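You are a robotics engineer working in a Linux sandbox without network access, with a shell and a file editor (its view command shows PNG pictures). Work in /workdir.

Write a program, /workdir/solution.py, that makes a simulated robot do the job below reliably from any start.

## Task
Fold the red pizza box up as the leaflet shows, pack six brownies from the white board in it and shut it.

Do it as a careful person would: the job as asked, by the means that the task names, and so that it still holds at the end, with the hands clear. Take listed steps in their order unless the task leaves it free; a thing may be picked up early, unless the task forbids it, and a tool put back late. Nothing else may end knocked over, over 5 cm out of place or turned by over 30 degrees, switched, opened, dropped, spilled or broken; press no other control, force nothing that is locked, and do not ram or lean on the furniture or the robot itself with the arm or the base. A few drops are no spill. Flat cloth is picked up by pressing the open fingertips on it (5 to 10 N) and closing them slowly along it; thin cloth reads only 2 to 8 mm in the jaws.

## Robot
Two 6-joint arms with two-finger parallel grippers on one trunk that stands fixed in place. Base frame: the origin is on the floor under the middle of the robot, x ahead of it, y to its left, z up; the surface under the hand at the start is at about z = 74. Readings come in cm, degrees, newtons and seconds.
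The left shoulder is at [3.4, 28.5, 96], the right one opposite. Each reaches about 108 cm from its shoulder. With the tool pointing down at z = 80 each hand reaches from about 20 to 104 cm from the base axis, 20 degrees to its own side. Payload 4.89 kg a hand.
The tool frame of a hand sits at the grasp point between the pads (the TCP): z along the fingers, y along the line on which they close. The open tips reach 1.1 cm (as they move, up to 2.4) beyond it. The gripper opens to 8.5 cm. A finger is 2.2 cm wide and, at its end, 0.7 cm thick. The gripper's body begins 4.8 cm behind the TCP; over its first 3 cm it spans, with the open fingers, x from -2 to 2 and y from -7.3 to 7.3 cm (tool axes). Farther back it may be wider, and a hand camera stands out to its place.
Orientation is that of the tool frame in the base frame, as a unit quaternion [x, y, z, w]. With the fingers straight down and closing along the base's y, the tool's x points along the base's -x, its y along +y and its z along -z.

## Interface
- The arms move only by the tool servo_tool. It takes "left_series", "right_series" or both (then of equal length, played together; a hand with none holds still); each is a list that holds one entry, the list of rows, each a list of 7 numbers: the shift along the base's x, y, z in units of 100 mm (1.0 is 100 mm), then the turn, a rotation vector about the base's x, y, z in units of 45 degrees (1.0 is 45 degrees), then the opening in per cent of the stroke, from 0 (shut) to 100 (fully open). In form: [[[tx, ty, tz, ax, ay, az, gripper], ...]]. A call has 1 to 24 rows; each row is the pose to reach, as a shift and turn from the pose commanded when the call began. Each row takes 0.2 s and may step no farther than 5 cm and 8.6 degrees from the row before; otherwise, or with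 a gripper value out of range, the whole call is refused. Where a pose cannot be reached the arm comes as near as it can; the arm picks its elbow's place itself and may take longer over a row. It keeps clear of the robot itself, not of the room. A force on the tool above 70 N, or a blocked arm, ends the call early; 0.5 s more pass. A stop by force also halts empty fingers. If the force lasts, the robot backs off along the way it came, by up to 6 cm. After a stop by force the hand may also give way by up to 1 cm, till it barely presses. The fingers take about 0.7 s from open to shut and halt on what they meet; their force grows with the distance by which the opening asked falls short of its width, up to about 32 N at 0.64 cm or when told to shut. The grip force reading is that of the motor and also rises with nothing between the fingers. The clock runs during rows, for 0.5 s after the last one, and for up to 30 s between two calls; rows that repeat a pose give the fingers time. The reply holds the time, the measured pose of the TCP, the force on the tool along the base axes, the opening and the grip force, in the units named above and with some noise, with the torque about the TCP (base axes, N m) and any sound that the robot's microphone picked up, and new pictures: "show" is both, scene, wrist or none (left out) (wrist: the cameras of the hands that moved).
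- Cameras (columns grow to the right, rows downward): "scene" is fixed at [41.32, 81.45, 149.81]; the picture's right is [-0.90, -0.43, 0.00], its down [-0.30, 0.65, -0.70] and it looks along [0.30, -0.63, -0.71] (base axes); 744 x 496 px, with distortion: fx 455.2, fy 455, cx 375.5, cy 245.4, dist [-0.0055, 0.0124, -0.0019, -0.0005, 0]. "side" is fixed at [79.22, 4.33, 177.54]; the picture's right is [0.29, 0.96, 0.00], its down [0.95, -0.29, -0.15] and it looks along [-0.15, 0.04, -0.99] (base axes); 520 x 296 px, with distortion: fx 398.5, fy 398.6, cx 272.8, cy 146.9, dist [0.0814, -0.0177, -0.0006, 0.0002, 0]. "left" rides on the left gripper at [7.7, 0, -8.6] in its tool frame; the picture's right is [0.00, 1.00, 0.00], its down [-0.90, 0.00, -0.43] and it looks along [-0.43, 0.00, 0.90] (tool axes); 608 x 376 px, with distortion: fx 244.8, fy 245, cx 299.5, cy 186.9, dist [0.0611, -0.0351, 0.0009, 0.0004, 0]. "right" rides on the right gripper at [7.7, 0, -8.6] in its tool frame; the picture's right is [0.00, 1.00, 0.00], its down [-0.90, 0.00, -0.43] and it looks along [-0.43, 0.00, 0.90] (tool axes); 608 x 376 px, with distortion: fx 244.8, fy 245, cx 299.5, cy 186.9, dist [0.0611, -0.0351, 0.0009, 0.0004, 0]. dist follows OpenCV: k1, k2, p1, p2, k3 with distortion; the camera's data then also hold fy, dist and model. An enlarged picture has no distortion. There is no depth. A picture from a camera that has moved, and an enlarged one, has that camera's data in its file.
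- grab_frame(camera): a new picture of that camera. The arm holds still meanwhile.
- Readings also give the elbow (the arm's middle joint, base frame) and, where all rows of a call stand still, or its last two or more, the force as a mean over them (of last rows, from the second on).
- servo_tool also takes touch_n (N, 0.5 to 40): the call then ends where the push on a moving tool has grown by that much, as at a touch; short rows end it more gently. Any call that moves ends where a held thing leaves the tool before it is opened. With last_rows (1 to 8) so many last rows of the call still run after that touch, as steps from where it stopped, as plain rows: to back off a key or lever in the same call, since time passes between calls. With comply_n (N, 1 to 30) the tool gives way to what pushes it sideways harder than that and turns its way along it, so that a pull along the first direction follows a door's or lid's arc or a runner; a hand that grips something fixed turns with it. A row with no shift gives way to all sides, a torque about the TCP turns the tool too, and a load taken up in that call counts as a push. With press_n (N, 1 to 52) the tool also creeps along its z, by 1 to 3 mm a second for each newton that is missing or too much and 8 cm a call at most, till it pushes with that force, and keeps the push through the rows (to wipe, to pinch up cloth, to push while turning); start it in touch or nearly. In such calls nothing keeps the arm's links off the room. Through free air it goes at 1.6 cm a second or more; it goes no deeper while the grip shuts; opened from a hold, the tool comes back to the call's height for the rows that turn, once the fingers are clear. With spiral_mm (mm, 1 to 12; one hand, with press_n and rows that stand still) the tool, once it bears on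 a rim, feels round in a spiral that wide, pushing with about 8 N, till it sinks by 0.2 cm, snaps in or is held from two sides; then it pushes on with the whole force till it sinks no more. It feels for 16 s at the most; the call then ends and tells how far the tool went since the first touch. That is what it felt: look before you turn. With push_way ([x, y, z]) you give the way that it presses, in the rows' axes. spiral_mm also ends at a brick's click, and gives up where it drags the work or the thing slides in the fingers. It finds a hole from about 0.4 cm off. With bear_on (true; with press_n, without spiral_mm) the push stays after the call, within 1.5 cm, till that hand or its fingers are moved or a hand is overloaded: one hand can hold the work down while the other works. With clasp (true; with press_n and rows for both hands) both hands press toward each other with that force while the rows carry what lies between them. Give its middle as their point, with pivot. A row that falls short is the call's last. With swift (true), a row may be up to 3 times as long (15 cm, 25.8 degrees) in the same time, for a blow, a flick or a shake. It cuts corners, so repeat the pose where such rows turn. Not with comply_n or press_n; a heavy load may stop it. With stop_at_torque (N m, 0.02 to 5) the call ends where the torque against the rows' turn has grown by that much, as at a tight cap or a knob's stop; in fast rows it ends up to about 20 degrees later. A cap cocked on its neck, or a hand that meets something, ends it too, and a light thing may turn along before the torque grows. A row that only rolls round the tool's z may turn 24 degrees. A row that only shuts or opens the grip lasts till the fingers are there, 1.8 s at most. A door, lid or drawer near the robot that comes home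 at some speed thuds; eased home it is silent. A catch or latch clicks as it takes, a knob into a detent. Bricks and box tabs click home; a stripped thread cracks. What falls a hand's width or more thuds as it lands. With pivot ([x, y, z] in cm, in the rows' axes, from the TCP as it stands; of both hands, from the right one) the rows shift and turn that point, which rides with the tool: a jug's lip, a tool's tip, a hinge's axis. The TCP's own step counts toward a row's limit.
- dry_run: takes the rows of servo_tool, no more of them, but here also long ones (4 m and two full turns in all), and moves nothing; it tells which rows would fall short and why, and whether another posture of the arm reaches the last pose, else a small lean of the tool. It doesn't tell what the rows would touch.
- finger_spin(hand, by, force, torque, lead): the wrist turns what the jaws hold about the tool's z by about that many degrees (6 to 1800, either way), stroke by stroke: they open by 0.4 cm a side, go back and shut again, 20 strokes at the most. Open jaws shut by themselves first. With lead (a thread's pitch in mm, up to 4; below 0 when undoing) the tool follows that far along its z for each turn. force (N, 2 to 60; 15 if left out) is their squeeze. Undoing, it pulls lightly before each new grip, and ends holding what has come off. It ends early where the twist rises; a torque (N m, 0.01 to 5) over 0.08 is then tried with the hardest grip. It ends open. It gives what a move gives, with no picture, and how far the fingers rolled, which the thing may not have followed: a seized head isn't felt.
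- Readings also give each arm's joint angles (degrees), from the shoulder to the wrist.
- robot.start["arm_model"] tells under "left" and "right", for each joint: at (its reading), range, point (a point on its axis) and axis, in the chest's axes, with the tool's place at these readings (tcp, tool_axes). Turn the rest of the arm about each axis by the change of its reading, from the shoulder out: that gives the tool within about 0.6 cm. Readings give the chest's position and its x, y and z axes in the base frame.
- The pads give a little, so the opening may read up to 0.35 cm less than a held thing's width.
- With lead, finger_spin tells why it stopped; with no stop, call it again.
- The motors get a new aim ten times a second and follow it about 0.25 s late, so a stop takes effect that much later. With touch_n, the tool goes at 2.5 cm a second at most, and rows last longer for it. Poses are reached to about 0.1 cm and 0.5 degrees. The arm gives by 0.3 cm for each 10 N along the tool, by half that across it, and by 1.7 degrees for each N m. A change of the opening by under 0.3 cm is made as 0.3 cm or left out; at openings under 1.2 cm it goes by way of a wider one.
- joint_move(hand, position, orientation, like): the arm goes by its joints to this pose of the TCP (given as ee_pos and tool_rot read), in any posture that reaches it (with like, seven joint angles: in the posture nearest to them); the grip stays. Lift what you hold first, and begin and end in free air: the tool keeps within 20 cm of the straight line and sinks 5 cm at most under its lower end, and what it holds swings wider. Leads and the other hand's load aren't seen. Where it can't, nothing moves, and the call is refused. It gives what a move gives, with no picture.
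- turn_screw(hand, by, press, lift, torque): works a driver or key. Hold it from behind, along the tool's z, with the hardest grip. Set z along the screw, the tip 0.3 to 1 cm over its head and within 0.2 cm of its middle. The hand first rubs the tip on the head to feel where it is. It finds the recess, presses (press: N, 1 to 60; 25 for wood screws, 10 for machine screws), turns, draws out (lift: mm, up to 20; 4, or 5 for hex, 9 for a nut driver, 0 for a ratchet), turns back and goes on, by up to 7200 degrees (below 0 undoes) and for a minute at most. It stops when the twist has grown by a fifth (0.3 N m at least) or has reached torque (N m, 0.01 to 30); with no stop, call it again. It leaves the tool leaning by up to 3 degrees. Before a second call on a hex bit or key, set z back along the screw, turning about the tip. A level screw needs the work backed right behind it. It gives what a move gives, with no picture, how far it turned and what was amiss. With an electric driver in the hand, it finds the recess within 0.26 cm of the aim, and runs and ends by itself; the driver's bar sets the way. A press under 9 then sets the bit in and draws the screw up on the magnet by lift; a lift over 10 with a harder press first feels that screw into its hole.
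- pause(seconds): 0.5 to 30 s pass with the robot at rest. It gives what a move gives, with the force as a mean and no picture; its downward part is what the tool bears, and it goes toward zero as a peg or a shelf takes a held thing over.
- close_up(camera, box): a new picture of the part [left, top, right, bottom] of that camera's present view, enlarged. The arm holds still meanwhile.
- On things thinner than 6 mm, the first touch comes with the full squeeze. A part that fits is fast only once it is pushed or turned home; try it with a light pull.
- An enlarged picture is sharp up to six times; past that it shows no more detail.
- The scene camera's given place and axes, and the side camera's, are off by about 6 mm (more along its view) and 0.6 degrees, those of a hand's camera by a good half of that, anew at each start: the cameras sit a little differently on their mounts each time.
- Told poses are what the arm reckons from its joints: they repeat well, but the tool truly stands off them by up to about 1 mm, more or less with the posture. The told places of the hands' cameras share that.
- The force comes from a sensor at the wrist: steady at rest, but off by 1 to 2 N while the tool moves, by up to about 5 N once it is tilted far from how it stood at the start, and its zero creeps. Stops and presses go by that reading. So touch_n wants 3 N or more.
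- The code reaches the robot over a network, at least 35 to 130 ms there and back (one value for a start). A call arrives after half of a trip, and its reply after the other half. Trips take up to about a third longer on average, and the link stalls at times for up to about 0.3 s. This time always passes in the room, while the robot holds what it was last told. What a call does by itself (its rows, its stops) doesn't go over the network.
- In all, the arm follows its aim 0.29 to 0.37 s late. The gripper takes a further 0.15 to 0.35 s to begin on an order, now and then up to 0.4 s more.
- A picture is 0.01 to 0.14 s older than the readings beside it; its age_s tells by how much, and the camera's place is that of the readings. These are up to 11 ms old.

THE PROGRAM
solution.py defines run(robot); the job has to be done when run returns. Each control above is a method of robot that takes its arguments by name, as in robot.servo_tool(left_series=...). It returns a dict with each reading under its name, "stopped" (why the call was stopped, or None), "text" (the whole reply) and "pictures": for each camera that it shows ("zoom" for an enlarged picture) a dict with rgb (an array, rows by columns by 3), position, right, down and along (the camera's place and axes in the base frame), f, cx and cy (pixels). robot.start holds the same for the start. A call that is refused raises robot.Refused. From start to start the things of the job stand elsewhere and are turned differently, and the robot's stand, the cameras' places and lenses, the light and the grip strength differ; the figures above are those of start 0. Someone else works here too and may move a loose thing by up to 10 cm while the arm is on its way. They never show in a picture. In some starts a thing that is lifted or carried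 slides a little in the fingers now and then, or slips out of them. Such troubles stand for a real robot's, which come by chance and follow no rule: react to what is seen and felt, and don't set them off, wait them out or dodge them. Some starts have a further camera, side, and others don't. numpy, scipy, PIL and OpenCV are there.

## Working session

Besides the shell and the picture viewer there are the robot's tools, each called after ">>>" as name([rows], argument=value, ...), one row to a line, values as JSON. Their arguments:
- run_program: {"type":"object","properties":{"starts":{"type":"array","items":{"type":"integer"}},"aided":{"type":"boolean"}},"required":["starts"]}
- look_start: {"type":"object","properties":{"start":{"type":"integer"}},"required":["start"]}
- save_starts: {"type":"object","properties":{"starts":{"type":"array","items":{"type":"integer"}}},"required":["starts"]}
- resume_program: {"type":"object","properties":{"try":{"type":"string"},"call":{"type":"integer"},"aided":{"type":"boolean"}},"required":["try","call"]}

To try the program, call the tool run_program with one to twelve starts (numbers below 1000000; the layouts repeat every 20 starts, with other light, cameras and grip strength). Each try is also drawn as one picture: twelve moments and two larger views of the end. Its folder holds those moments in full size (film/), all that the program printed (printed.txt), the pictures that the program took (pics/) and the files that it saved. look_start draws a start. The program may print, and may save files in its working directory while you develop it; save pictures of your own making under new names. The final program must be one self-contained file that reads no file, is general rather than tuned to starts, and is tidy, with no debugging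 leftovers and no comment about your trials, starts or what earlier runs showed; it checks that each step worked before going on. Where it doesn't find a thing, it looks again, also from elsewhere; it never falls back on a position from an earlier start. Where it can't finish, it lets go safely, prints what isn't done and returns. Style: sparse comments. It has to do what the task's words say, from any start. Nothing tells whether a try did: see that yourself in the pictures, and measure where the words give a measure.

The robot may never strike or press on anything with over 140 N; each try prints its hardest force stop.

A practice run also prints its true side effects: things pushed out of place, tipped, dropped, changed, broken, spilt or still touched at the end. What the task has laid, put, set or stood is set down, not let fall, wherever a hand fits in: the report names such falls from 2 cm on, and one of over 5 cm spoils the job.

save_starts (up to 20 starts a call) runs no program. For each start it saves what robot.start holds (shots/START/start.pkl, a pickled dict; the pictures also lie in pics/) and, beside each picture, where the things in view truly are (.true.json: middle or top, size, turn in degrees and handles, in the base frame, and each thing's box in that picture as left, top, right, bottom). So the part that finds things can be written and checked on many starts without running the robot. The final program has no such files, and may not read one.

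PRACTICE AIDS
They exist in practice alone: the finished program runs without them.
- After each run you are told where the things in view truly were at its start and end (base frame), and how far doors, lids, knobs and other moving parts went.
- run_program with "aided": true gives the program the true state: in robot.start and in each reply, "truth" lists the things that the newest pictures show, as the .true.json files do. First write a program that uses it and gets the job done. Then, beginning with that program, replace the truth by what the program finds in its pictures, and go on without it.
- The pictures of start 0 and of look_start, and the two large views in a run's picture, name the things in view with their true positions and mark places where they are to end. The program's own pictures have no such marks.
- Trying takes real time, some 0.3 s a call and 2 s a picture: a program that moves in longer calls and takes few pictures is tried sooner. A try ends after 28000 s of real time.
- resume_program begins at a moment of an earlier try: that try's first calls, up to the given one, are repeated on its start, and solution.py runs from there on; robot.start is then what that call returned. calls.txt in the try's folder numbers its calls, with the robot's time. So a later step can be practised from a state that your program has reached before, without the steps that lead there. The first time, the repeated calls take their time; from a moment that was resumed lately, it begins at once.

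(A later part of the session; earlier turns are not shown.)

View /workdir/v/a.png

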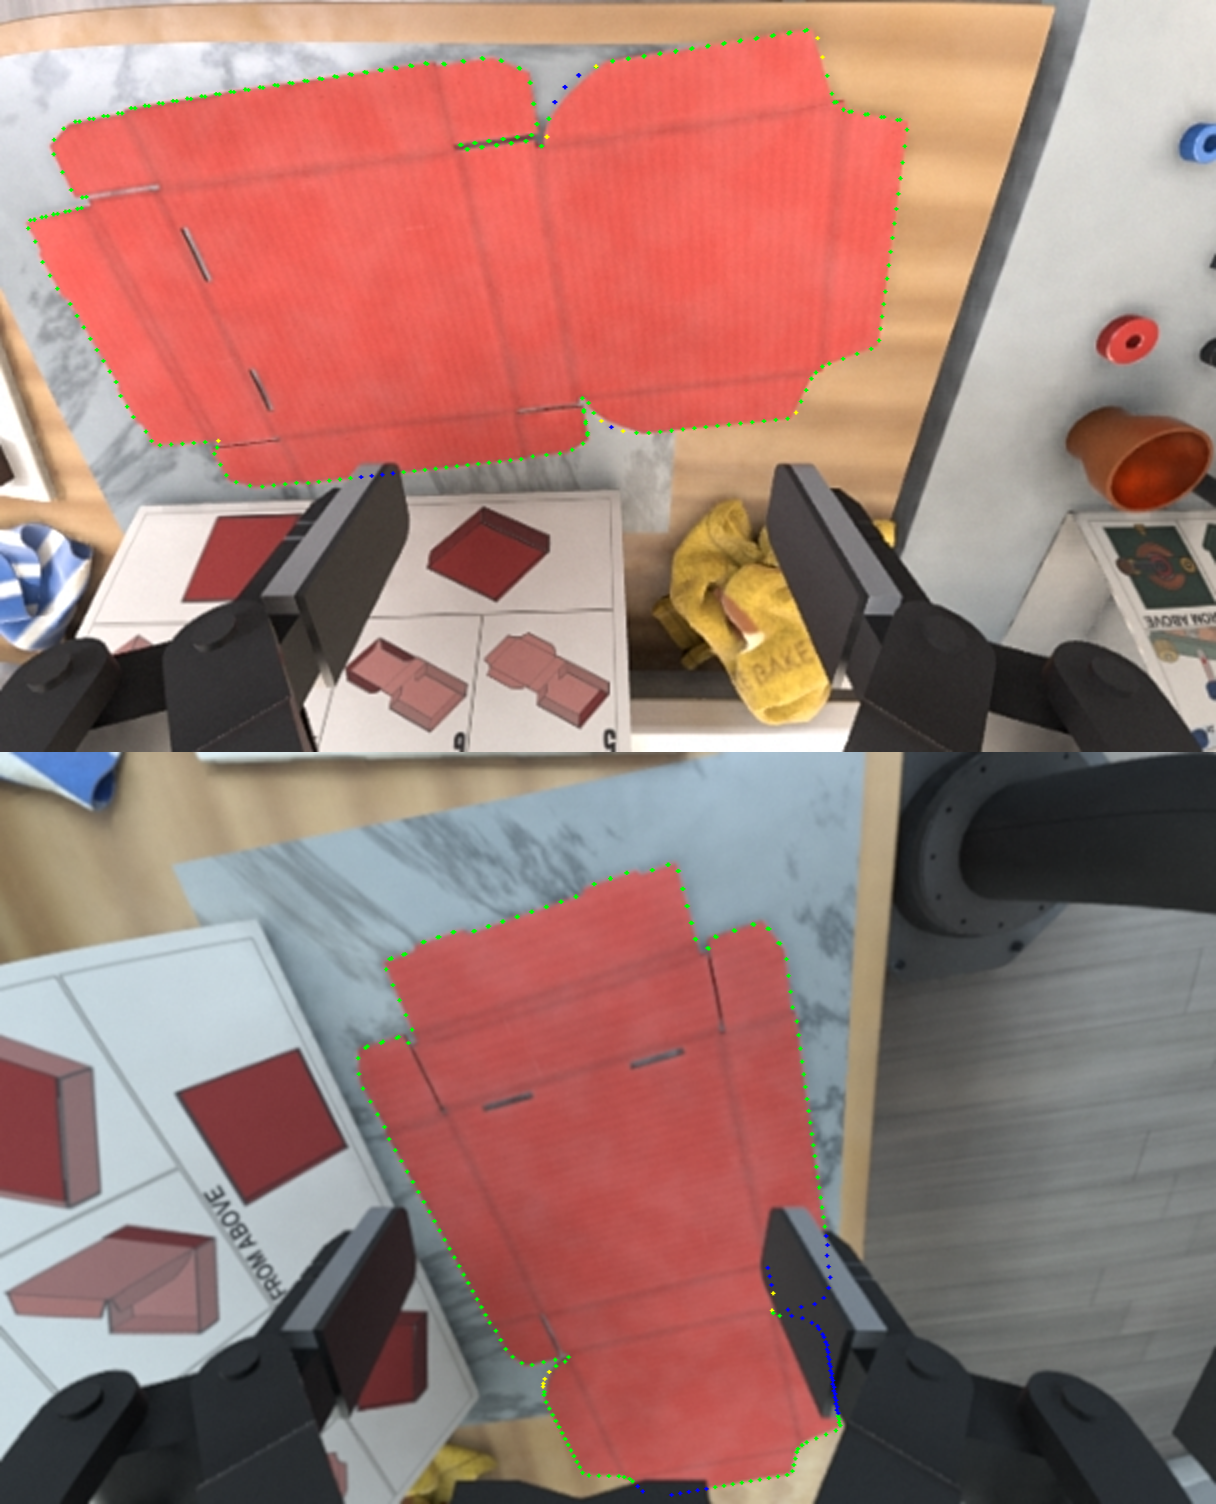

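```bash
cd /workdir; ls; cat b.sh; wc -l src/*.py; cat src/core.py
```

```text
__pycache__
b.sh
geo.py
mont.py
pics
poses.pkl
runs
shots
show.sh
solution.py
src
start0
v
#!/bin/bash
cd /workdir; cat src/core.py $(ls src/see.py 2>/dev/null) src/fold.py $(ls src/fold2.py 2>/dev/null) src/dev.py src/$1.py > solution.py; python3 -m py_compile solution.py; date
  166 src/core.py
   82 src/dev.py
   31 src/e1.py
   25 src/e2.py
   25 src/e3.py
   35 src/e4.py
   38 src/e5.py
   31 src/e6.py
   31 src/e7.py
  375 src/fold.py
   69 src/m1.py
   13 src/m2.py
   68 src/rig0.py
  227 src/see.py
 1216 total
import re

import cv2
import numpy as np
from scipy.optimize import least_squares
from scipy.spatial.transform import Rotation

X, Y, Z = np.eye(3)
HANDS = ('left', 'right')
STROKE = 8.5
PAD = 0.68          # thickness of a finger's end
CARD = 0.3
LOST, SHORT = 'left the tool', 'out of reach'


class Failed(Exception):
    pass


def turn(axis, degrees):
    axis = np.asarray(axis, float)
    return Rotation.from_rotvec(axis / np.linalg.norm(axis) * degrees, degrees=True)


def cosd(a):
    return np.cos(np.radians(a))


def sind(a):
    return np.sin(np.radians(a))


def upright(closing, toward=None, lean=0.0):
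    """Fingers down, closing along a level direction, the hand leaning toward another."""
    q = Rotation.from_matrix(np.column_stack([np.cross(closing, -Z), closing, -Z]))
    return turn(np.cross(Z, toward), lean) * q if lean else q


def tip_reach(opening):
    """How far the fingertips stand beyond the TCP."""
    return np.sqrt(5.7 ** 2 - (opening / 2 - 0.55) ** 2) - 3.28


def pose(point, q, opening=0.0, side=0.0):
    """The pose that puts the fingertips' end, `side` cm along the closing line, at a point."""
    return np.asarray(point) - q.apply([0, side, tip_reach(opening)]), q, opening


def steps(start, end, step=4.5, angle=8.2):
    (p0, q0, _), (p1, q1, opening) = start, end
    swing = (q1 * q0.inv()).as_rotvec(degrees=True)
    n = int(max(np.linalg.norm(p1 - p0) / step, np.linalg.norm(swing) / angle)) + 1
    return [(p0 + (p1 - p0) * k / n, Rotation.from_rotvec(swing * k / n, degrees=True) * q0, opening)
            for k in range(1, n + 1)]


class Arms:
    """Absolute poses (position, rotation, opening) on top of the robot's relative rows."""

    def __init__(self, robot):
        self.robot, self.reading = robot, robot.start
        self.aim = {h: (*self.unloaded(h), min(self.opening(h), STROKE)) for h in HANDS}
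        self.unsure = set(HANDS)
        self.carrying = False

    def measured(self, hand):
        return (np.array(self.reading[hand + '_ee_pos'], float),
                Rotation.from_quat(self.reading[hand + '_tool_rot']))

    def unloaded(self, hand):
        """The pose that the arm is told: the measured one less what it gives under its load."""
        (p, q), force = self.measured(hand), self.force(hand)
        if np.linalg.norm(force) < 4:
            return p, q
        along = q.apply(Z)
        twist = Rotation.from_rotvec(-1.7 * np.array(self.reading[hand + '_torque']), degrees=True)
        return p - 0.015 * (force + (force @ along) * along), twist * q

    def opening(self, hand):
        return self.reading[hand + '_opening']

    def force(self, hand):
        return np.array(self.reading[hand + '_force'], float)

    def tip(self, hand, side=0.0):
        p, q = self.measured(hand)
        return p + q.apply([0, side, tip_reach(self.aim[hand][2])])

    def route(self, hand, poses, step=4.5):
        rows, last = [], self.aim[hand]
        for target in poses:
            rows += steps(last, target, step)
            last = target
        return rows

    def play(self, paths, **options):
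        """Runs the rows; returns why they were stopped, if they were."""
        first, count = 0, max(len(rows) for rows in paths.values())
        while first < count:
            series, ends = {}, {}
            for hand, rows in paths.items():
                part = [rows[min(k, len(rows) - 1)] for k in range(first, min(first + 24, count))]
                p0, q0, _ = self.aim[hand]
                series[hand + '_series'] = [[
                    [*map(float, (p - p0) / 10), *map(float, (q * q0.inv()).as_rotvec(degrees=True) / 45),
                     float(np.clip(opening / STROKE * 100, 0, 100))] for p, q, opening in part]]
                ends[hand] = part[-1]
            self.reading = self.robot.servo_tool(**series, **options)
            stopped = self.reading['stopped']
            self.aim.update(ends)
            if stopped or 'press_n' in options:
                self.unsure.update(HANDS if stopped else ends)
            for hand in list(self.unsure):
                self.aim[hand] = (*self.unloaded(hand), self.aim[hand][2])
                if np.linalg.norm(self.force(hand)) < 4:
                    self.unsure.remove(hand)
            if stopped and LOST in stopped and not self.carrying:
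                # empty fingers that slide off the card are reported like this too: go on from that row
                first += int(re.search(r'row (\d+)', stopped).group(1)) - 1
                paths = {hand: self.route(hand, rows[min(first, len(rows) - 1):]) for hand, rows in paths.items()}
                return self.play(paths, **options)
            if stopped:
                return stopped
            if 'press_n' not in options and self.fell_short(ends):
                return SHORT
            first += 24
        return None

    def fell_short(self, hands):
        def missing():
            return [hand for hand in hands if np.linalg.norm(self.force(hand)) < 4
                    and np.linalg.norm(self.measured(hand)[0] - self.aim[hand][0]) > 0.45]

        if missing():
            print('SHORT?', self.reading['time'], [(h, self.measured(h)[0] - self.aim[h][0]) for h in missing()], self.reading['stopped'], self.reading['text'][:200].split('\n')[:2], file=_LOG)
            self.wait(0.5)
        short = missing()
        for hand in short:
            print('SHORT', hand, self.measured(hand)[0] - self.aim[hand][0], self.reading[hand + '_joint angles'], file=_LOG)
            self.aim[hand] = (*self.measured(hand), self.aim[hand][2])
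        return short

    def move(self, hand, *poses, step=4.5, **options):
        return self.play({hand: self.route(hand, poses, step)}, **options)

    def shifted(self, hand, by):
        p, q, opening = self.aim[hand]
        return p + by, q, opening

    def wait(self, seconds):
        self.reading = self.robot.pause(seconds=seconds)


class Frame:
    """The box: origin under the middle of its floor, u across it, v toward the lid."""

    def __init__(self, x, y, yaw, z):
        self.origin, self.yaw = np.array([x, y, z], float), yaw
        self.u, self.v = turn(Z, yaw).apply([X, Y])

    def at(self, u, v, z=0.0):
        return self.origin + u * self.u + v * self.v + z * Z

    def local(self, point):
        return (np.asarray(point) - self.origin) @ np.column_stack([self.u, self.v, Z])
```

```bash
cd /workdir; cat src/see.py
```

```text
TABLE = 74.0
SIDE_U, END_V, EAR_V, WALL = 9.65, 10.15, 9.82, 4.8
TOP_V, INNER_V, INNER = 14.95, 15.6, 4.75
LID_V, LID_LENGTH, WING_U, WING, FLAP = 14.95, 19.35, 9.25, 3.95, 4.0
BROWNIE, BROWNIE_HEIGHT, BOARD = 4.5, 2.5, 1.0


def blank():
    """The flat box as convex panels: name, parent, a point of the crease, the way out from it, outline."""
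    def across(half0, v0, half1, v1):
        return [(-half0, v0), (half0, v0), (half1, v1), (-half1, v1)]

    lid_end = LID_V + LID_LENGTH
    panels = [('floor', None, (0, 0), (1, 0), across(SIDE_U, -END_V, SIDE_U, END_V)),
              ('front', 'floor', (0, -END_V), (0, -1), across(9.8, -END_V, 9.8, -TOP_V)),
              ('top', 'front', (0, -TOP_V), (0, -1), across(9.35, -TOP_V, 9.35, -INNER_V)),
              ('inner', 'top', (0, -INNER_V), (0, -1), across(9.35, -INNER_V, 9.1, -INNER_V - INNER)),
              ('back', 'floor', (0, END_V), (0, 1), across(SIDE_U, END_V, SIDE_U, LID_V)),
              ('lid', 'back', (0, LID_V), (0, 1), across(WING_U, LID_V, WING_U, lid_end)),
              ('flap', 'lid', (0, lid_end), (0, 1), across(8.75, lid_end, 7.6, lid_end + FLAP))]
    for side, s in (('near', -1), ('far', 1)):
        def mirrored(*points):
            return [(s * u, v) for u, v in points]

        rim = SIDE_U + WALL
        panels += [
            (f'{side} wall', 'floor', (s * SIDE_U, 0), (s, 0), mirrored((SIDE_U, -EAR_V), (rim, -EAR_V), (rim, EAR_V), (SIDE_U, EAR_V))),
            (f'{side} front ear', f'{side} wall', (0, -EAR_V), (0, -1), mirrored((9.95, -EAR_V), (14.3, -EAR_V), (14.3, -13.85), (13.3, -15.85), (9.95, -15.85))),
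            (f'{side} back ear', f'{side} wall', (0, EAR_V), (0, 1), mirrored((9.95, EAR_V), (14.3, EAR_V), (14.3, 13.35), (13.3, 15.35), (9.95, 15.35))),
            (f'{side} wing', 'lid', (s * WING_U, 0), (s, 0), mirrored((WING_U, 15.7), (11.2, 16.3), (12.6, 17.8), (13.2, 20), (13.2, 32.3), (WING_U, 33.7))),
            (f'{side} tab', 'inner', (0, -20.35), (0, -1), mirrored((3.7, -20.35), (7, -20.35), (6.8, -20.65), (3.9, -20.65)))]
    return panels


class Panel:
    def __init__(self, name, parent, crease, out, outline, creases):
        self.name, self.parent, self.crease = name, parent, np.array([*crease, CARD / 2])
        self.axis = np.cross([*out, 0], Z)
        corners = np.array([(*c, 0) for c in outline], float)
        planes, cut, points, tangents = [(0, 0, 1, CARD), (0, 0, -1, 0)], [False, False], [], []
        for a, b in zip(corners, np.roll(corners, -1, 0)):
            length = np.linalg.norm(b - a)
            normal = np.cross(b - a, Z) / length
            normal *= np.sign(normal @ (a - corners.mean(0)))
            planes.append((*normal, normal @ a))
            cut.append(not any(np.abs((np.array([a, b])[:, :2] - at) @ way).max() < 0.01 for at, way in creases))
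            count = int(length / 0.9)
            for height in (0, CARD):
                points += [a + (b - a) * (k + 0.5) / count + height * Z for k in range(count)]
                tangents += [(b - a) / length] * count
        self.planes, self.cut = np.array(planes, float), np.array(cut)
        self.points, self.tangents = np.array(points), np.array(tangents)


PANELS = [Panel(*panel, [(np.array(p[2]), p[3]) for p in blank() if p[1] and panel[0] in p[:2]]) for panel in blank()]
CREASES = [panel.name for panel in PANELS[1:] if 'tab' not in panel.name]


def unfold(box, angles):
    """Each panel's rotation and offset from the flat blank to the room."""
    places = {}
    for panel in PANELS:
        if panel.parent is None:
            places[panel.name] = np.column_stack([box.u, box.v, Z]), box.origin
            continue
        rotation, offset = places[panel.parent]
        fold = cv2.Rodrigues(panel.axis * np.radians(angles.get(panel.name, 0.0)))[0]
        places[panel.name] = rotation @ fold, offset + rotation @ (panel.crease - fold @ panel.crease)
    return places


def cast(places, eye, rays):
    """For each ray: how far away it meets the card, and whether that is a red face rather than a cut edge."""
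    depth, red = np.full(len(rays), np.inf), np.zeros(len(rays), bool)
    for panel in PANELS:
        rotation, offset = places[panel.name]
        normals = panel.planes[:, :3] @ rotation.T
        slope = rays @ normals.T + 1e-9
        reach = (panel.planes[:, 3] + normals @ (offset - eye)) / slope
        entries = np.where(slope < 0, reach, -np.inf)
        entry = entries.max(1)
        hit = (entry > 0) & (entry < np.where(slope > 0, reach, np.inf).min(1)) & (entry < depth)
        depth[hit], red[hit] = entry[hit], ~panel.cut[entries[hit].argmax(1)]
    return depth, red


class View:
    """A hand camera's picture. `mount` is how the camera sits off its told place: shift (cm) and turn (degrees)."""

    def __init__(self, hand, picture, mount):
        self.hand, self.picture = hand, picture
        self.rgb = cv2.GaussianBlur(picture['rgb'].astype(np.float32), (0, 0), 0.7)
        r, g, b = self.rgb.transpose(2, 0, 1)
        self.redness = r - 2 * g + b
        self.red = (self.redness > 14) & ((r + 8) * (b + 8) > 1.4 * (g + 8) ** 2)
        self.dark = (self.rgb.max(2) < 75) & ~self.red
        self.remount(mount)

    def remount(self, mount):
        axes = np.array([self.picture[key] for key in ('right', 'down', 'along')], float)
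        self.eye = self.picture['position'] + mount[:3] @ axes
        self.axes = cv2.Rodrigues(np.radians(mount[3:]))[0] @ axes

    def project(self, points):
        picture, seen = self.picture, (points - self.eye) @ self.axes.T
        x, y = (seen[..., k] / np.maximum(seen[..., 2], 1e-3) for k in (0, 1))
        k1, k2, p1, p2, k3 = picture.get('dist', np.zeros(5))
        r2 = np.minimum(x * x + y * y, 2.4)
        gain = 1 + r2 * (k1 + r2 * (k2 + r2 * k3))
        x, y = x * gain + 2 * p1 * x * y + p2 * (r2 + 2 * x * x), y * gain + p1 * (r2 + 2 * y * y) + 2 * p2 * x * y
        return np.stack([picture['cx'] + picture['f'] * x, picture['cy'] + picture.get('fy', picture['f']) * y], -1)

    def on_level(self, pixel, z):
        picture = self.picture
        lens = np.array([[picture['f'], 0, picture['cx']], [0, picture.get('fy', picture['f']), picture['cy']], [0, 0, 1]])
        plain = cv2.undistortPoints(np.array([[pixel]], float), lens, np.array(picture.get('dist', np.zeros(5)), float))
        ray = np.append(plain.ravel(), 1) @ self.axes
        return self.eye + ray * (z - self.eye[2]) / ray[2]

    def sample(self, image, pixels):
        """The image at these pixels (rows by columns by 2); not a number outside it."""
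        pixels = np.clip(pixels, -9, 9999).astype(np.float32)
        return cv2.remap(image.astype(np.float32), pixels[..., 0], pixels[..., 1], cv2.INTER_LINEAR, borderValue=[np.nan] * 3)

    def outline(self, places, names=None):
        """The model's points where red should end: panel, flat point, pixel and the way out of the red."""
        chosen = [(k, panel) for k, panel in enumerate(PANELS) if names is None or panel.name in names]
        owner = np.concatenate([np.full(len(panel.points), k) for k, panel in chosen])
        flat = np.concatenate([panel.points for _, panel in chosen])
        points = placed(places, owner, flat)
        tangents = placed(places, owner, flat + np.concatenate([panel.tangents for _, panel in chosen])) - points
        rays = points - self.eye
        step = np.cross(rays, tangents)
        step *= (np.linalg.norm(rays, axis=1) / np.linalg.norm(step, axis=1) / self.picture['f'])[:, None]
        (depth0, red0), (depth1, red1) = (cast(places, self.eye, rays + s * step) for s in (-0.4, 0.4))
        beyond0, beyond1 = (cast(places, self.eye, rays + s * step)[1] for s in (-1.8, 1.8))
        keep = (red0 != red1) & (red0 == beyond0) & (red1 == beyond1) & (np.abs(np.minimum(depth0, depth1) - 1) < 0.02)
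        pixels = self.project(points)
        along = self.project(points + 0.05 * tangents) - pixels
        outward = along[:, ::-1] * [1, -1] / (np.linalg.norm(along, axis=1, keepdims=True) + 1e-9)
        outward *= (np.sign((outward * (self.project(points + step) - pixels)).sum(1)) * np.where(red0, 1, -1))[:, None]
        keep &= ((pixels > 4) & (pixels < np.array(self.red.shape[::-1]) - 5)).all(1)
        return owner[keep], flat[keep], pixels[keep], outward[keep]

    def red_ends(self, pixels, outward, span):
        """How far along each way the red really ends, within `span` pixels; not a number where it doesn't."""
        if not len(pixels):
            return np.zeros(0)
        ways = np.arange(-span - 2.5, span + 2.6, 0.5)
        profile = self.sample(self.redness, pixels[:, None] + ways[:, None] * outward[:, None])
        inside, outside = profile[:, :-8], profile[:, 8:]
        drop = profile[:, 2:-6] - profile[:, 6:-2]
        ways, before, after, here = ways[5:-5], drop[:, :-2], drop[:, 2:], drop[:, 1:-1]
        ends = (here >= before) & (here > after) & (inside > 22)[:, 1:-1] & (outside < 0.65 * inside)[:, 1:-1]
        best = np.where(ends, np.abs(ways), np.inf).argmin(1)
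        pick = np.arange(len(pixels)), best
        with np.errstate(all='ignore'):
            fine = 0.25 * (after[pick] - before[pick]) / (2 * here[pick] - before[pick] - after[pick])
        return np.where(ends.any(1), ways[best] + fine, np.nan)


def placed(places, owner, flat):
    rotations, offsets = (np.array([places[panel.name][k] for panel in PANELS]) for k in (0, 1))
    return np.einsum('nij,nj->ni', rotations[owner], flat) + offsets[owner]


def fit(views, box, angles, slack, mounts=None, spans=(14, 7, 3.5, 2)):
    """Moves the box, its creases (each within about its slack) and, if given, the mounts onto the red's outline."""
    names = [name for name in CREASES if slack.get(name)]
    hands = sorted(mounts or ())
    start = np.array([*box.origin[:2], box.yaw, *(angles[name] for name in names), *np.zeros(6 * len(hands))])
    spread = np.array([3, 3, 10, *(slack[name] for name in names), *np.tile([0.4, 0.4, 0.4, 0.5, 0.5, 0.5], len(hands))])

    def state(x):
        moved = dict(zip(hands, x[3 + len(names):].reshape(-1, 6)))
        for view in views if moved else ():
            view.remount(moved[view.hand])
        return Frame(*x[:3], TABLE), {**angles, **dict(zip(names, x[3:]))}, moved

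    def misses(x):
        places = unfold(*state(x)[:2])
        return np.concatenate([((view.project(placed(places, owner, flat)) - ends) * outward).sum(1)
                               for view, (owner, flat, ends, outward) in zip(views, matches)])

    x = start.copy()
    for span in spans:
        places, matches, expected = unfold(*state(x)[:2]), [], 0
        for view in views:
            owner, flat, pixels, outward = view.outline(places)
            way = view.red_ends(pixels, outward, span)
            found = np.isfinite(way)
            matches.append((owner[found], flat[found], (pixels + way[:, None] * outward)[found], outward[found]))
            expected += len(owner)
        miss = misses(x)
        slopes = np.column_stack([(misses(x + 0.01 * step) - miss) / 0.01 for step in np.eye(len(x))])
        change = np.zeros(len(x))
        for scale in np.geomspace(span, max(span / 6, 0.5), 6):
            weights = 0.3 / (scale ** 2 + (miss + slopes @ change) ** 2)
            firmness = slopes.T @ (slopes * weights[:, None]) + np.diag(spread ** -2.0)
            change = -np.linalg.solve(firmness, slopes.T @ (weights * miss) + (x - start) / spread ** 2)
        x = x + change
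    agreeing = (np.abs(misses(x)) < 1).sum()
    doubt = np.sqrt(np.diag(np.linalg.inv(firmness)))
    return (*state(x), agreeing / max(expected, 1), doubt)


def table_grid(centre, half, pitch):
    ticks = np.arange(-half, half + pitch / 2, pitch)
    return np.stack([*np.meshgrid(centre[0] + ticks, centre[1] + ticks, indexing='ij'), np.full((len(ticks),) * 2, TABLE + CARD)], -1)


def search(view, box, angles, reach, turns):
    """The place within `reach` of the expected one where the box's silhouette best covers the red."""
    pitch, half = 0.6, 48
    grid = table_grid(box.origin, half, pitch)
    covered = np.isfinite(cast(unfold(box, angles), view.eye, grid.reshape(-1, 3) - view.eye)[0])
    shape = covered.reshape(grid.shape[:2]).astype(np.float32)
    shape = 2 * shape - cv2.dilate(shape, np.ones((9, 9), np.uint8))
    wide = table_grid(box.origin, half + reach, pitch)
    seen = np.nan_to_num(view.sample(np.where(view.red, 1, np.where(view.dark, 0, -1)), view.project(wide)))
    best = []
    for yaw in turns:
        turned = cv2.warpAffine(shape, cv2.getRotationMatrix2D(((len(shape) - 1) / 2,) * 2, float(yaw), 1), shape.shape)
        _, score, _, (column, row) = cv2.minMaxLoc(cv2.matchTemplate(seen, turned, cv2.TM_CCORR))
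        best.append((score, *(box.origin[:2] + np.array([row, column]) * pitch - reach), box.yaw + yaw))
    return Frame(*max(best)[1:], TABLE)
```

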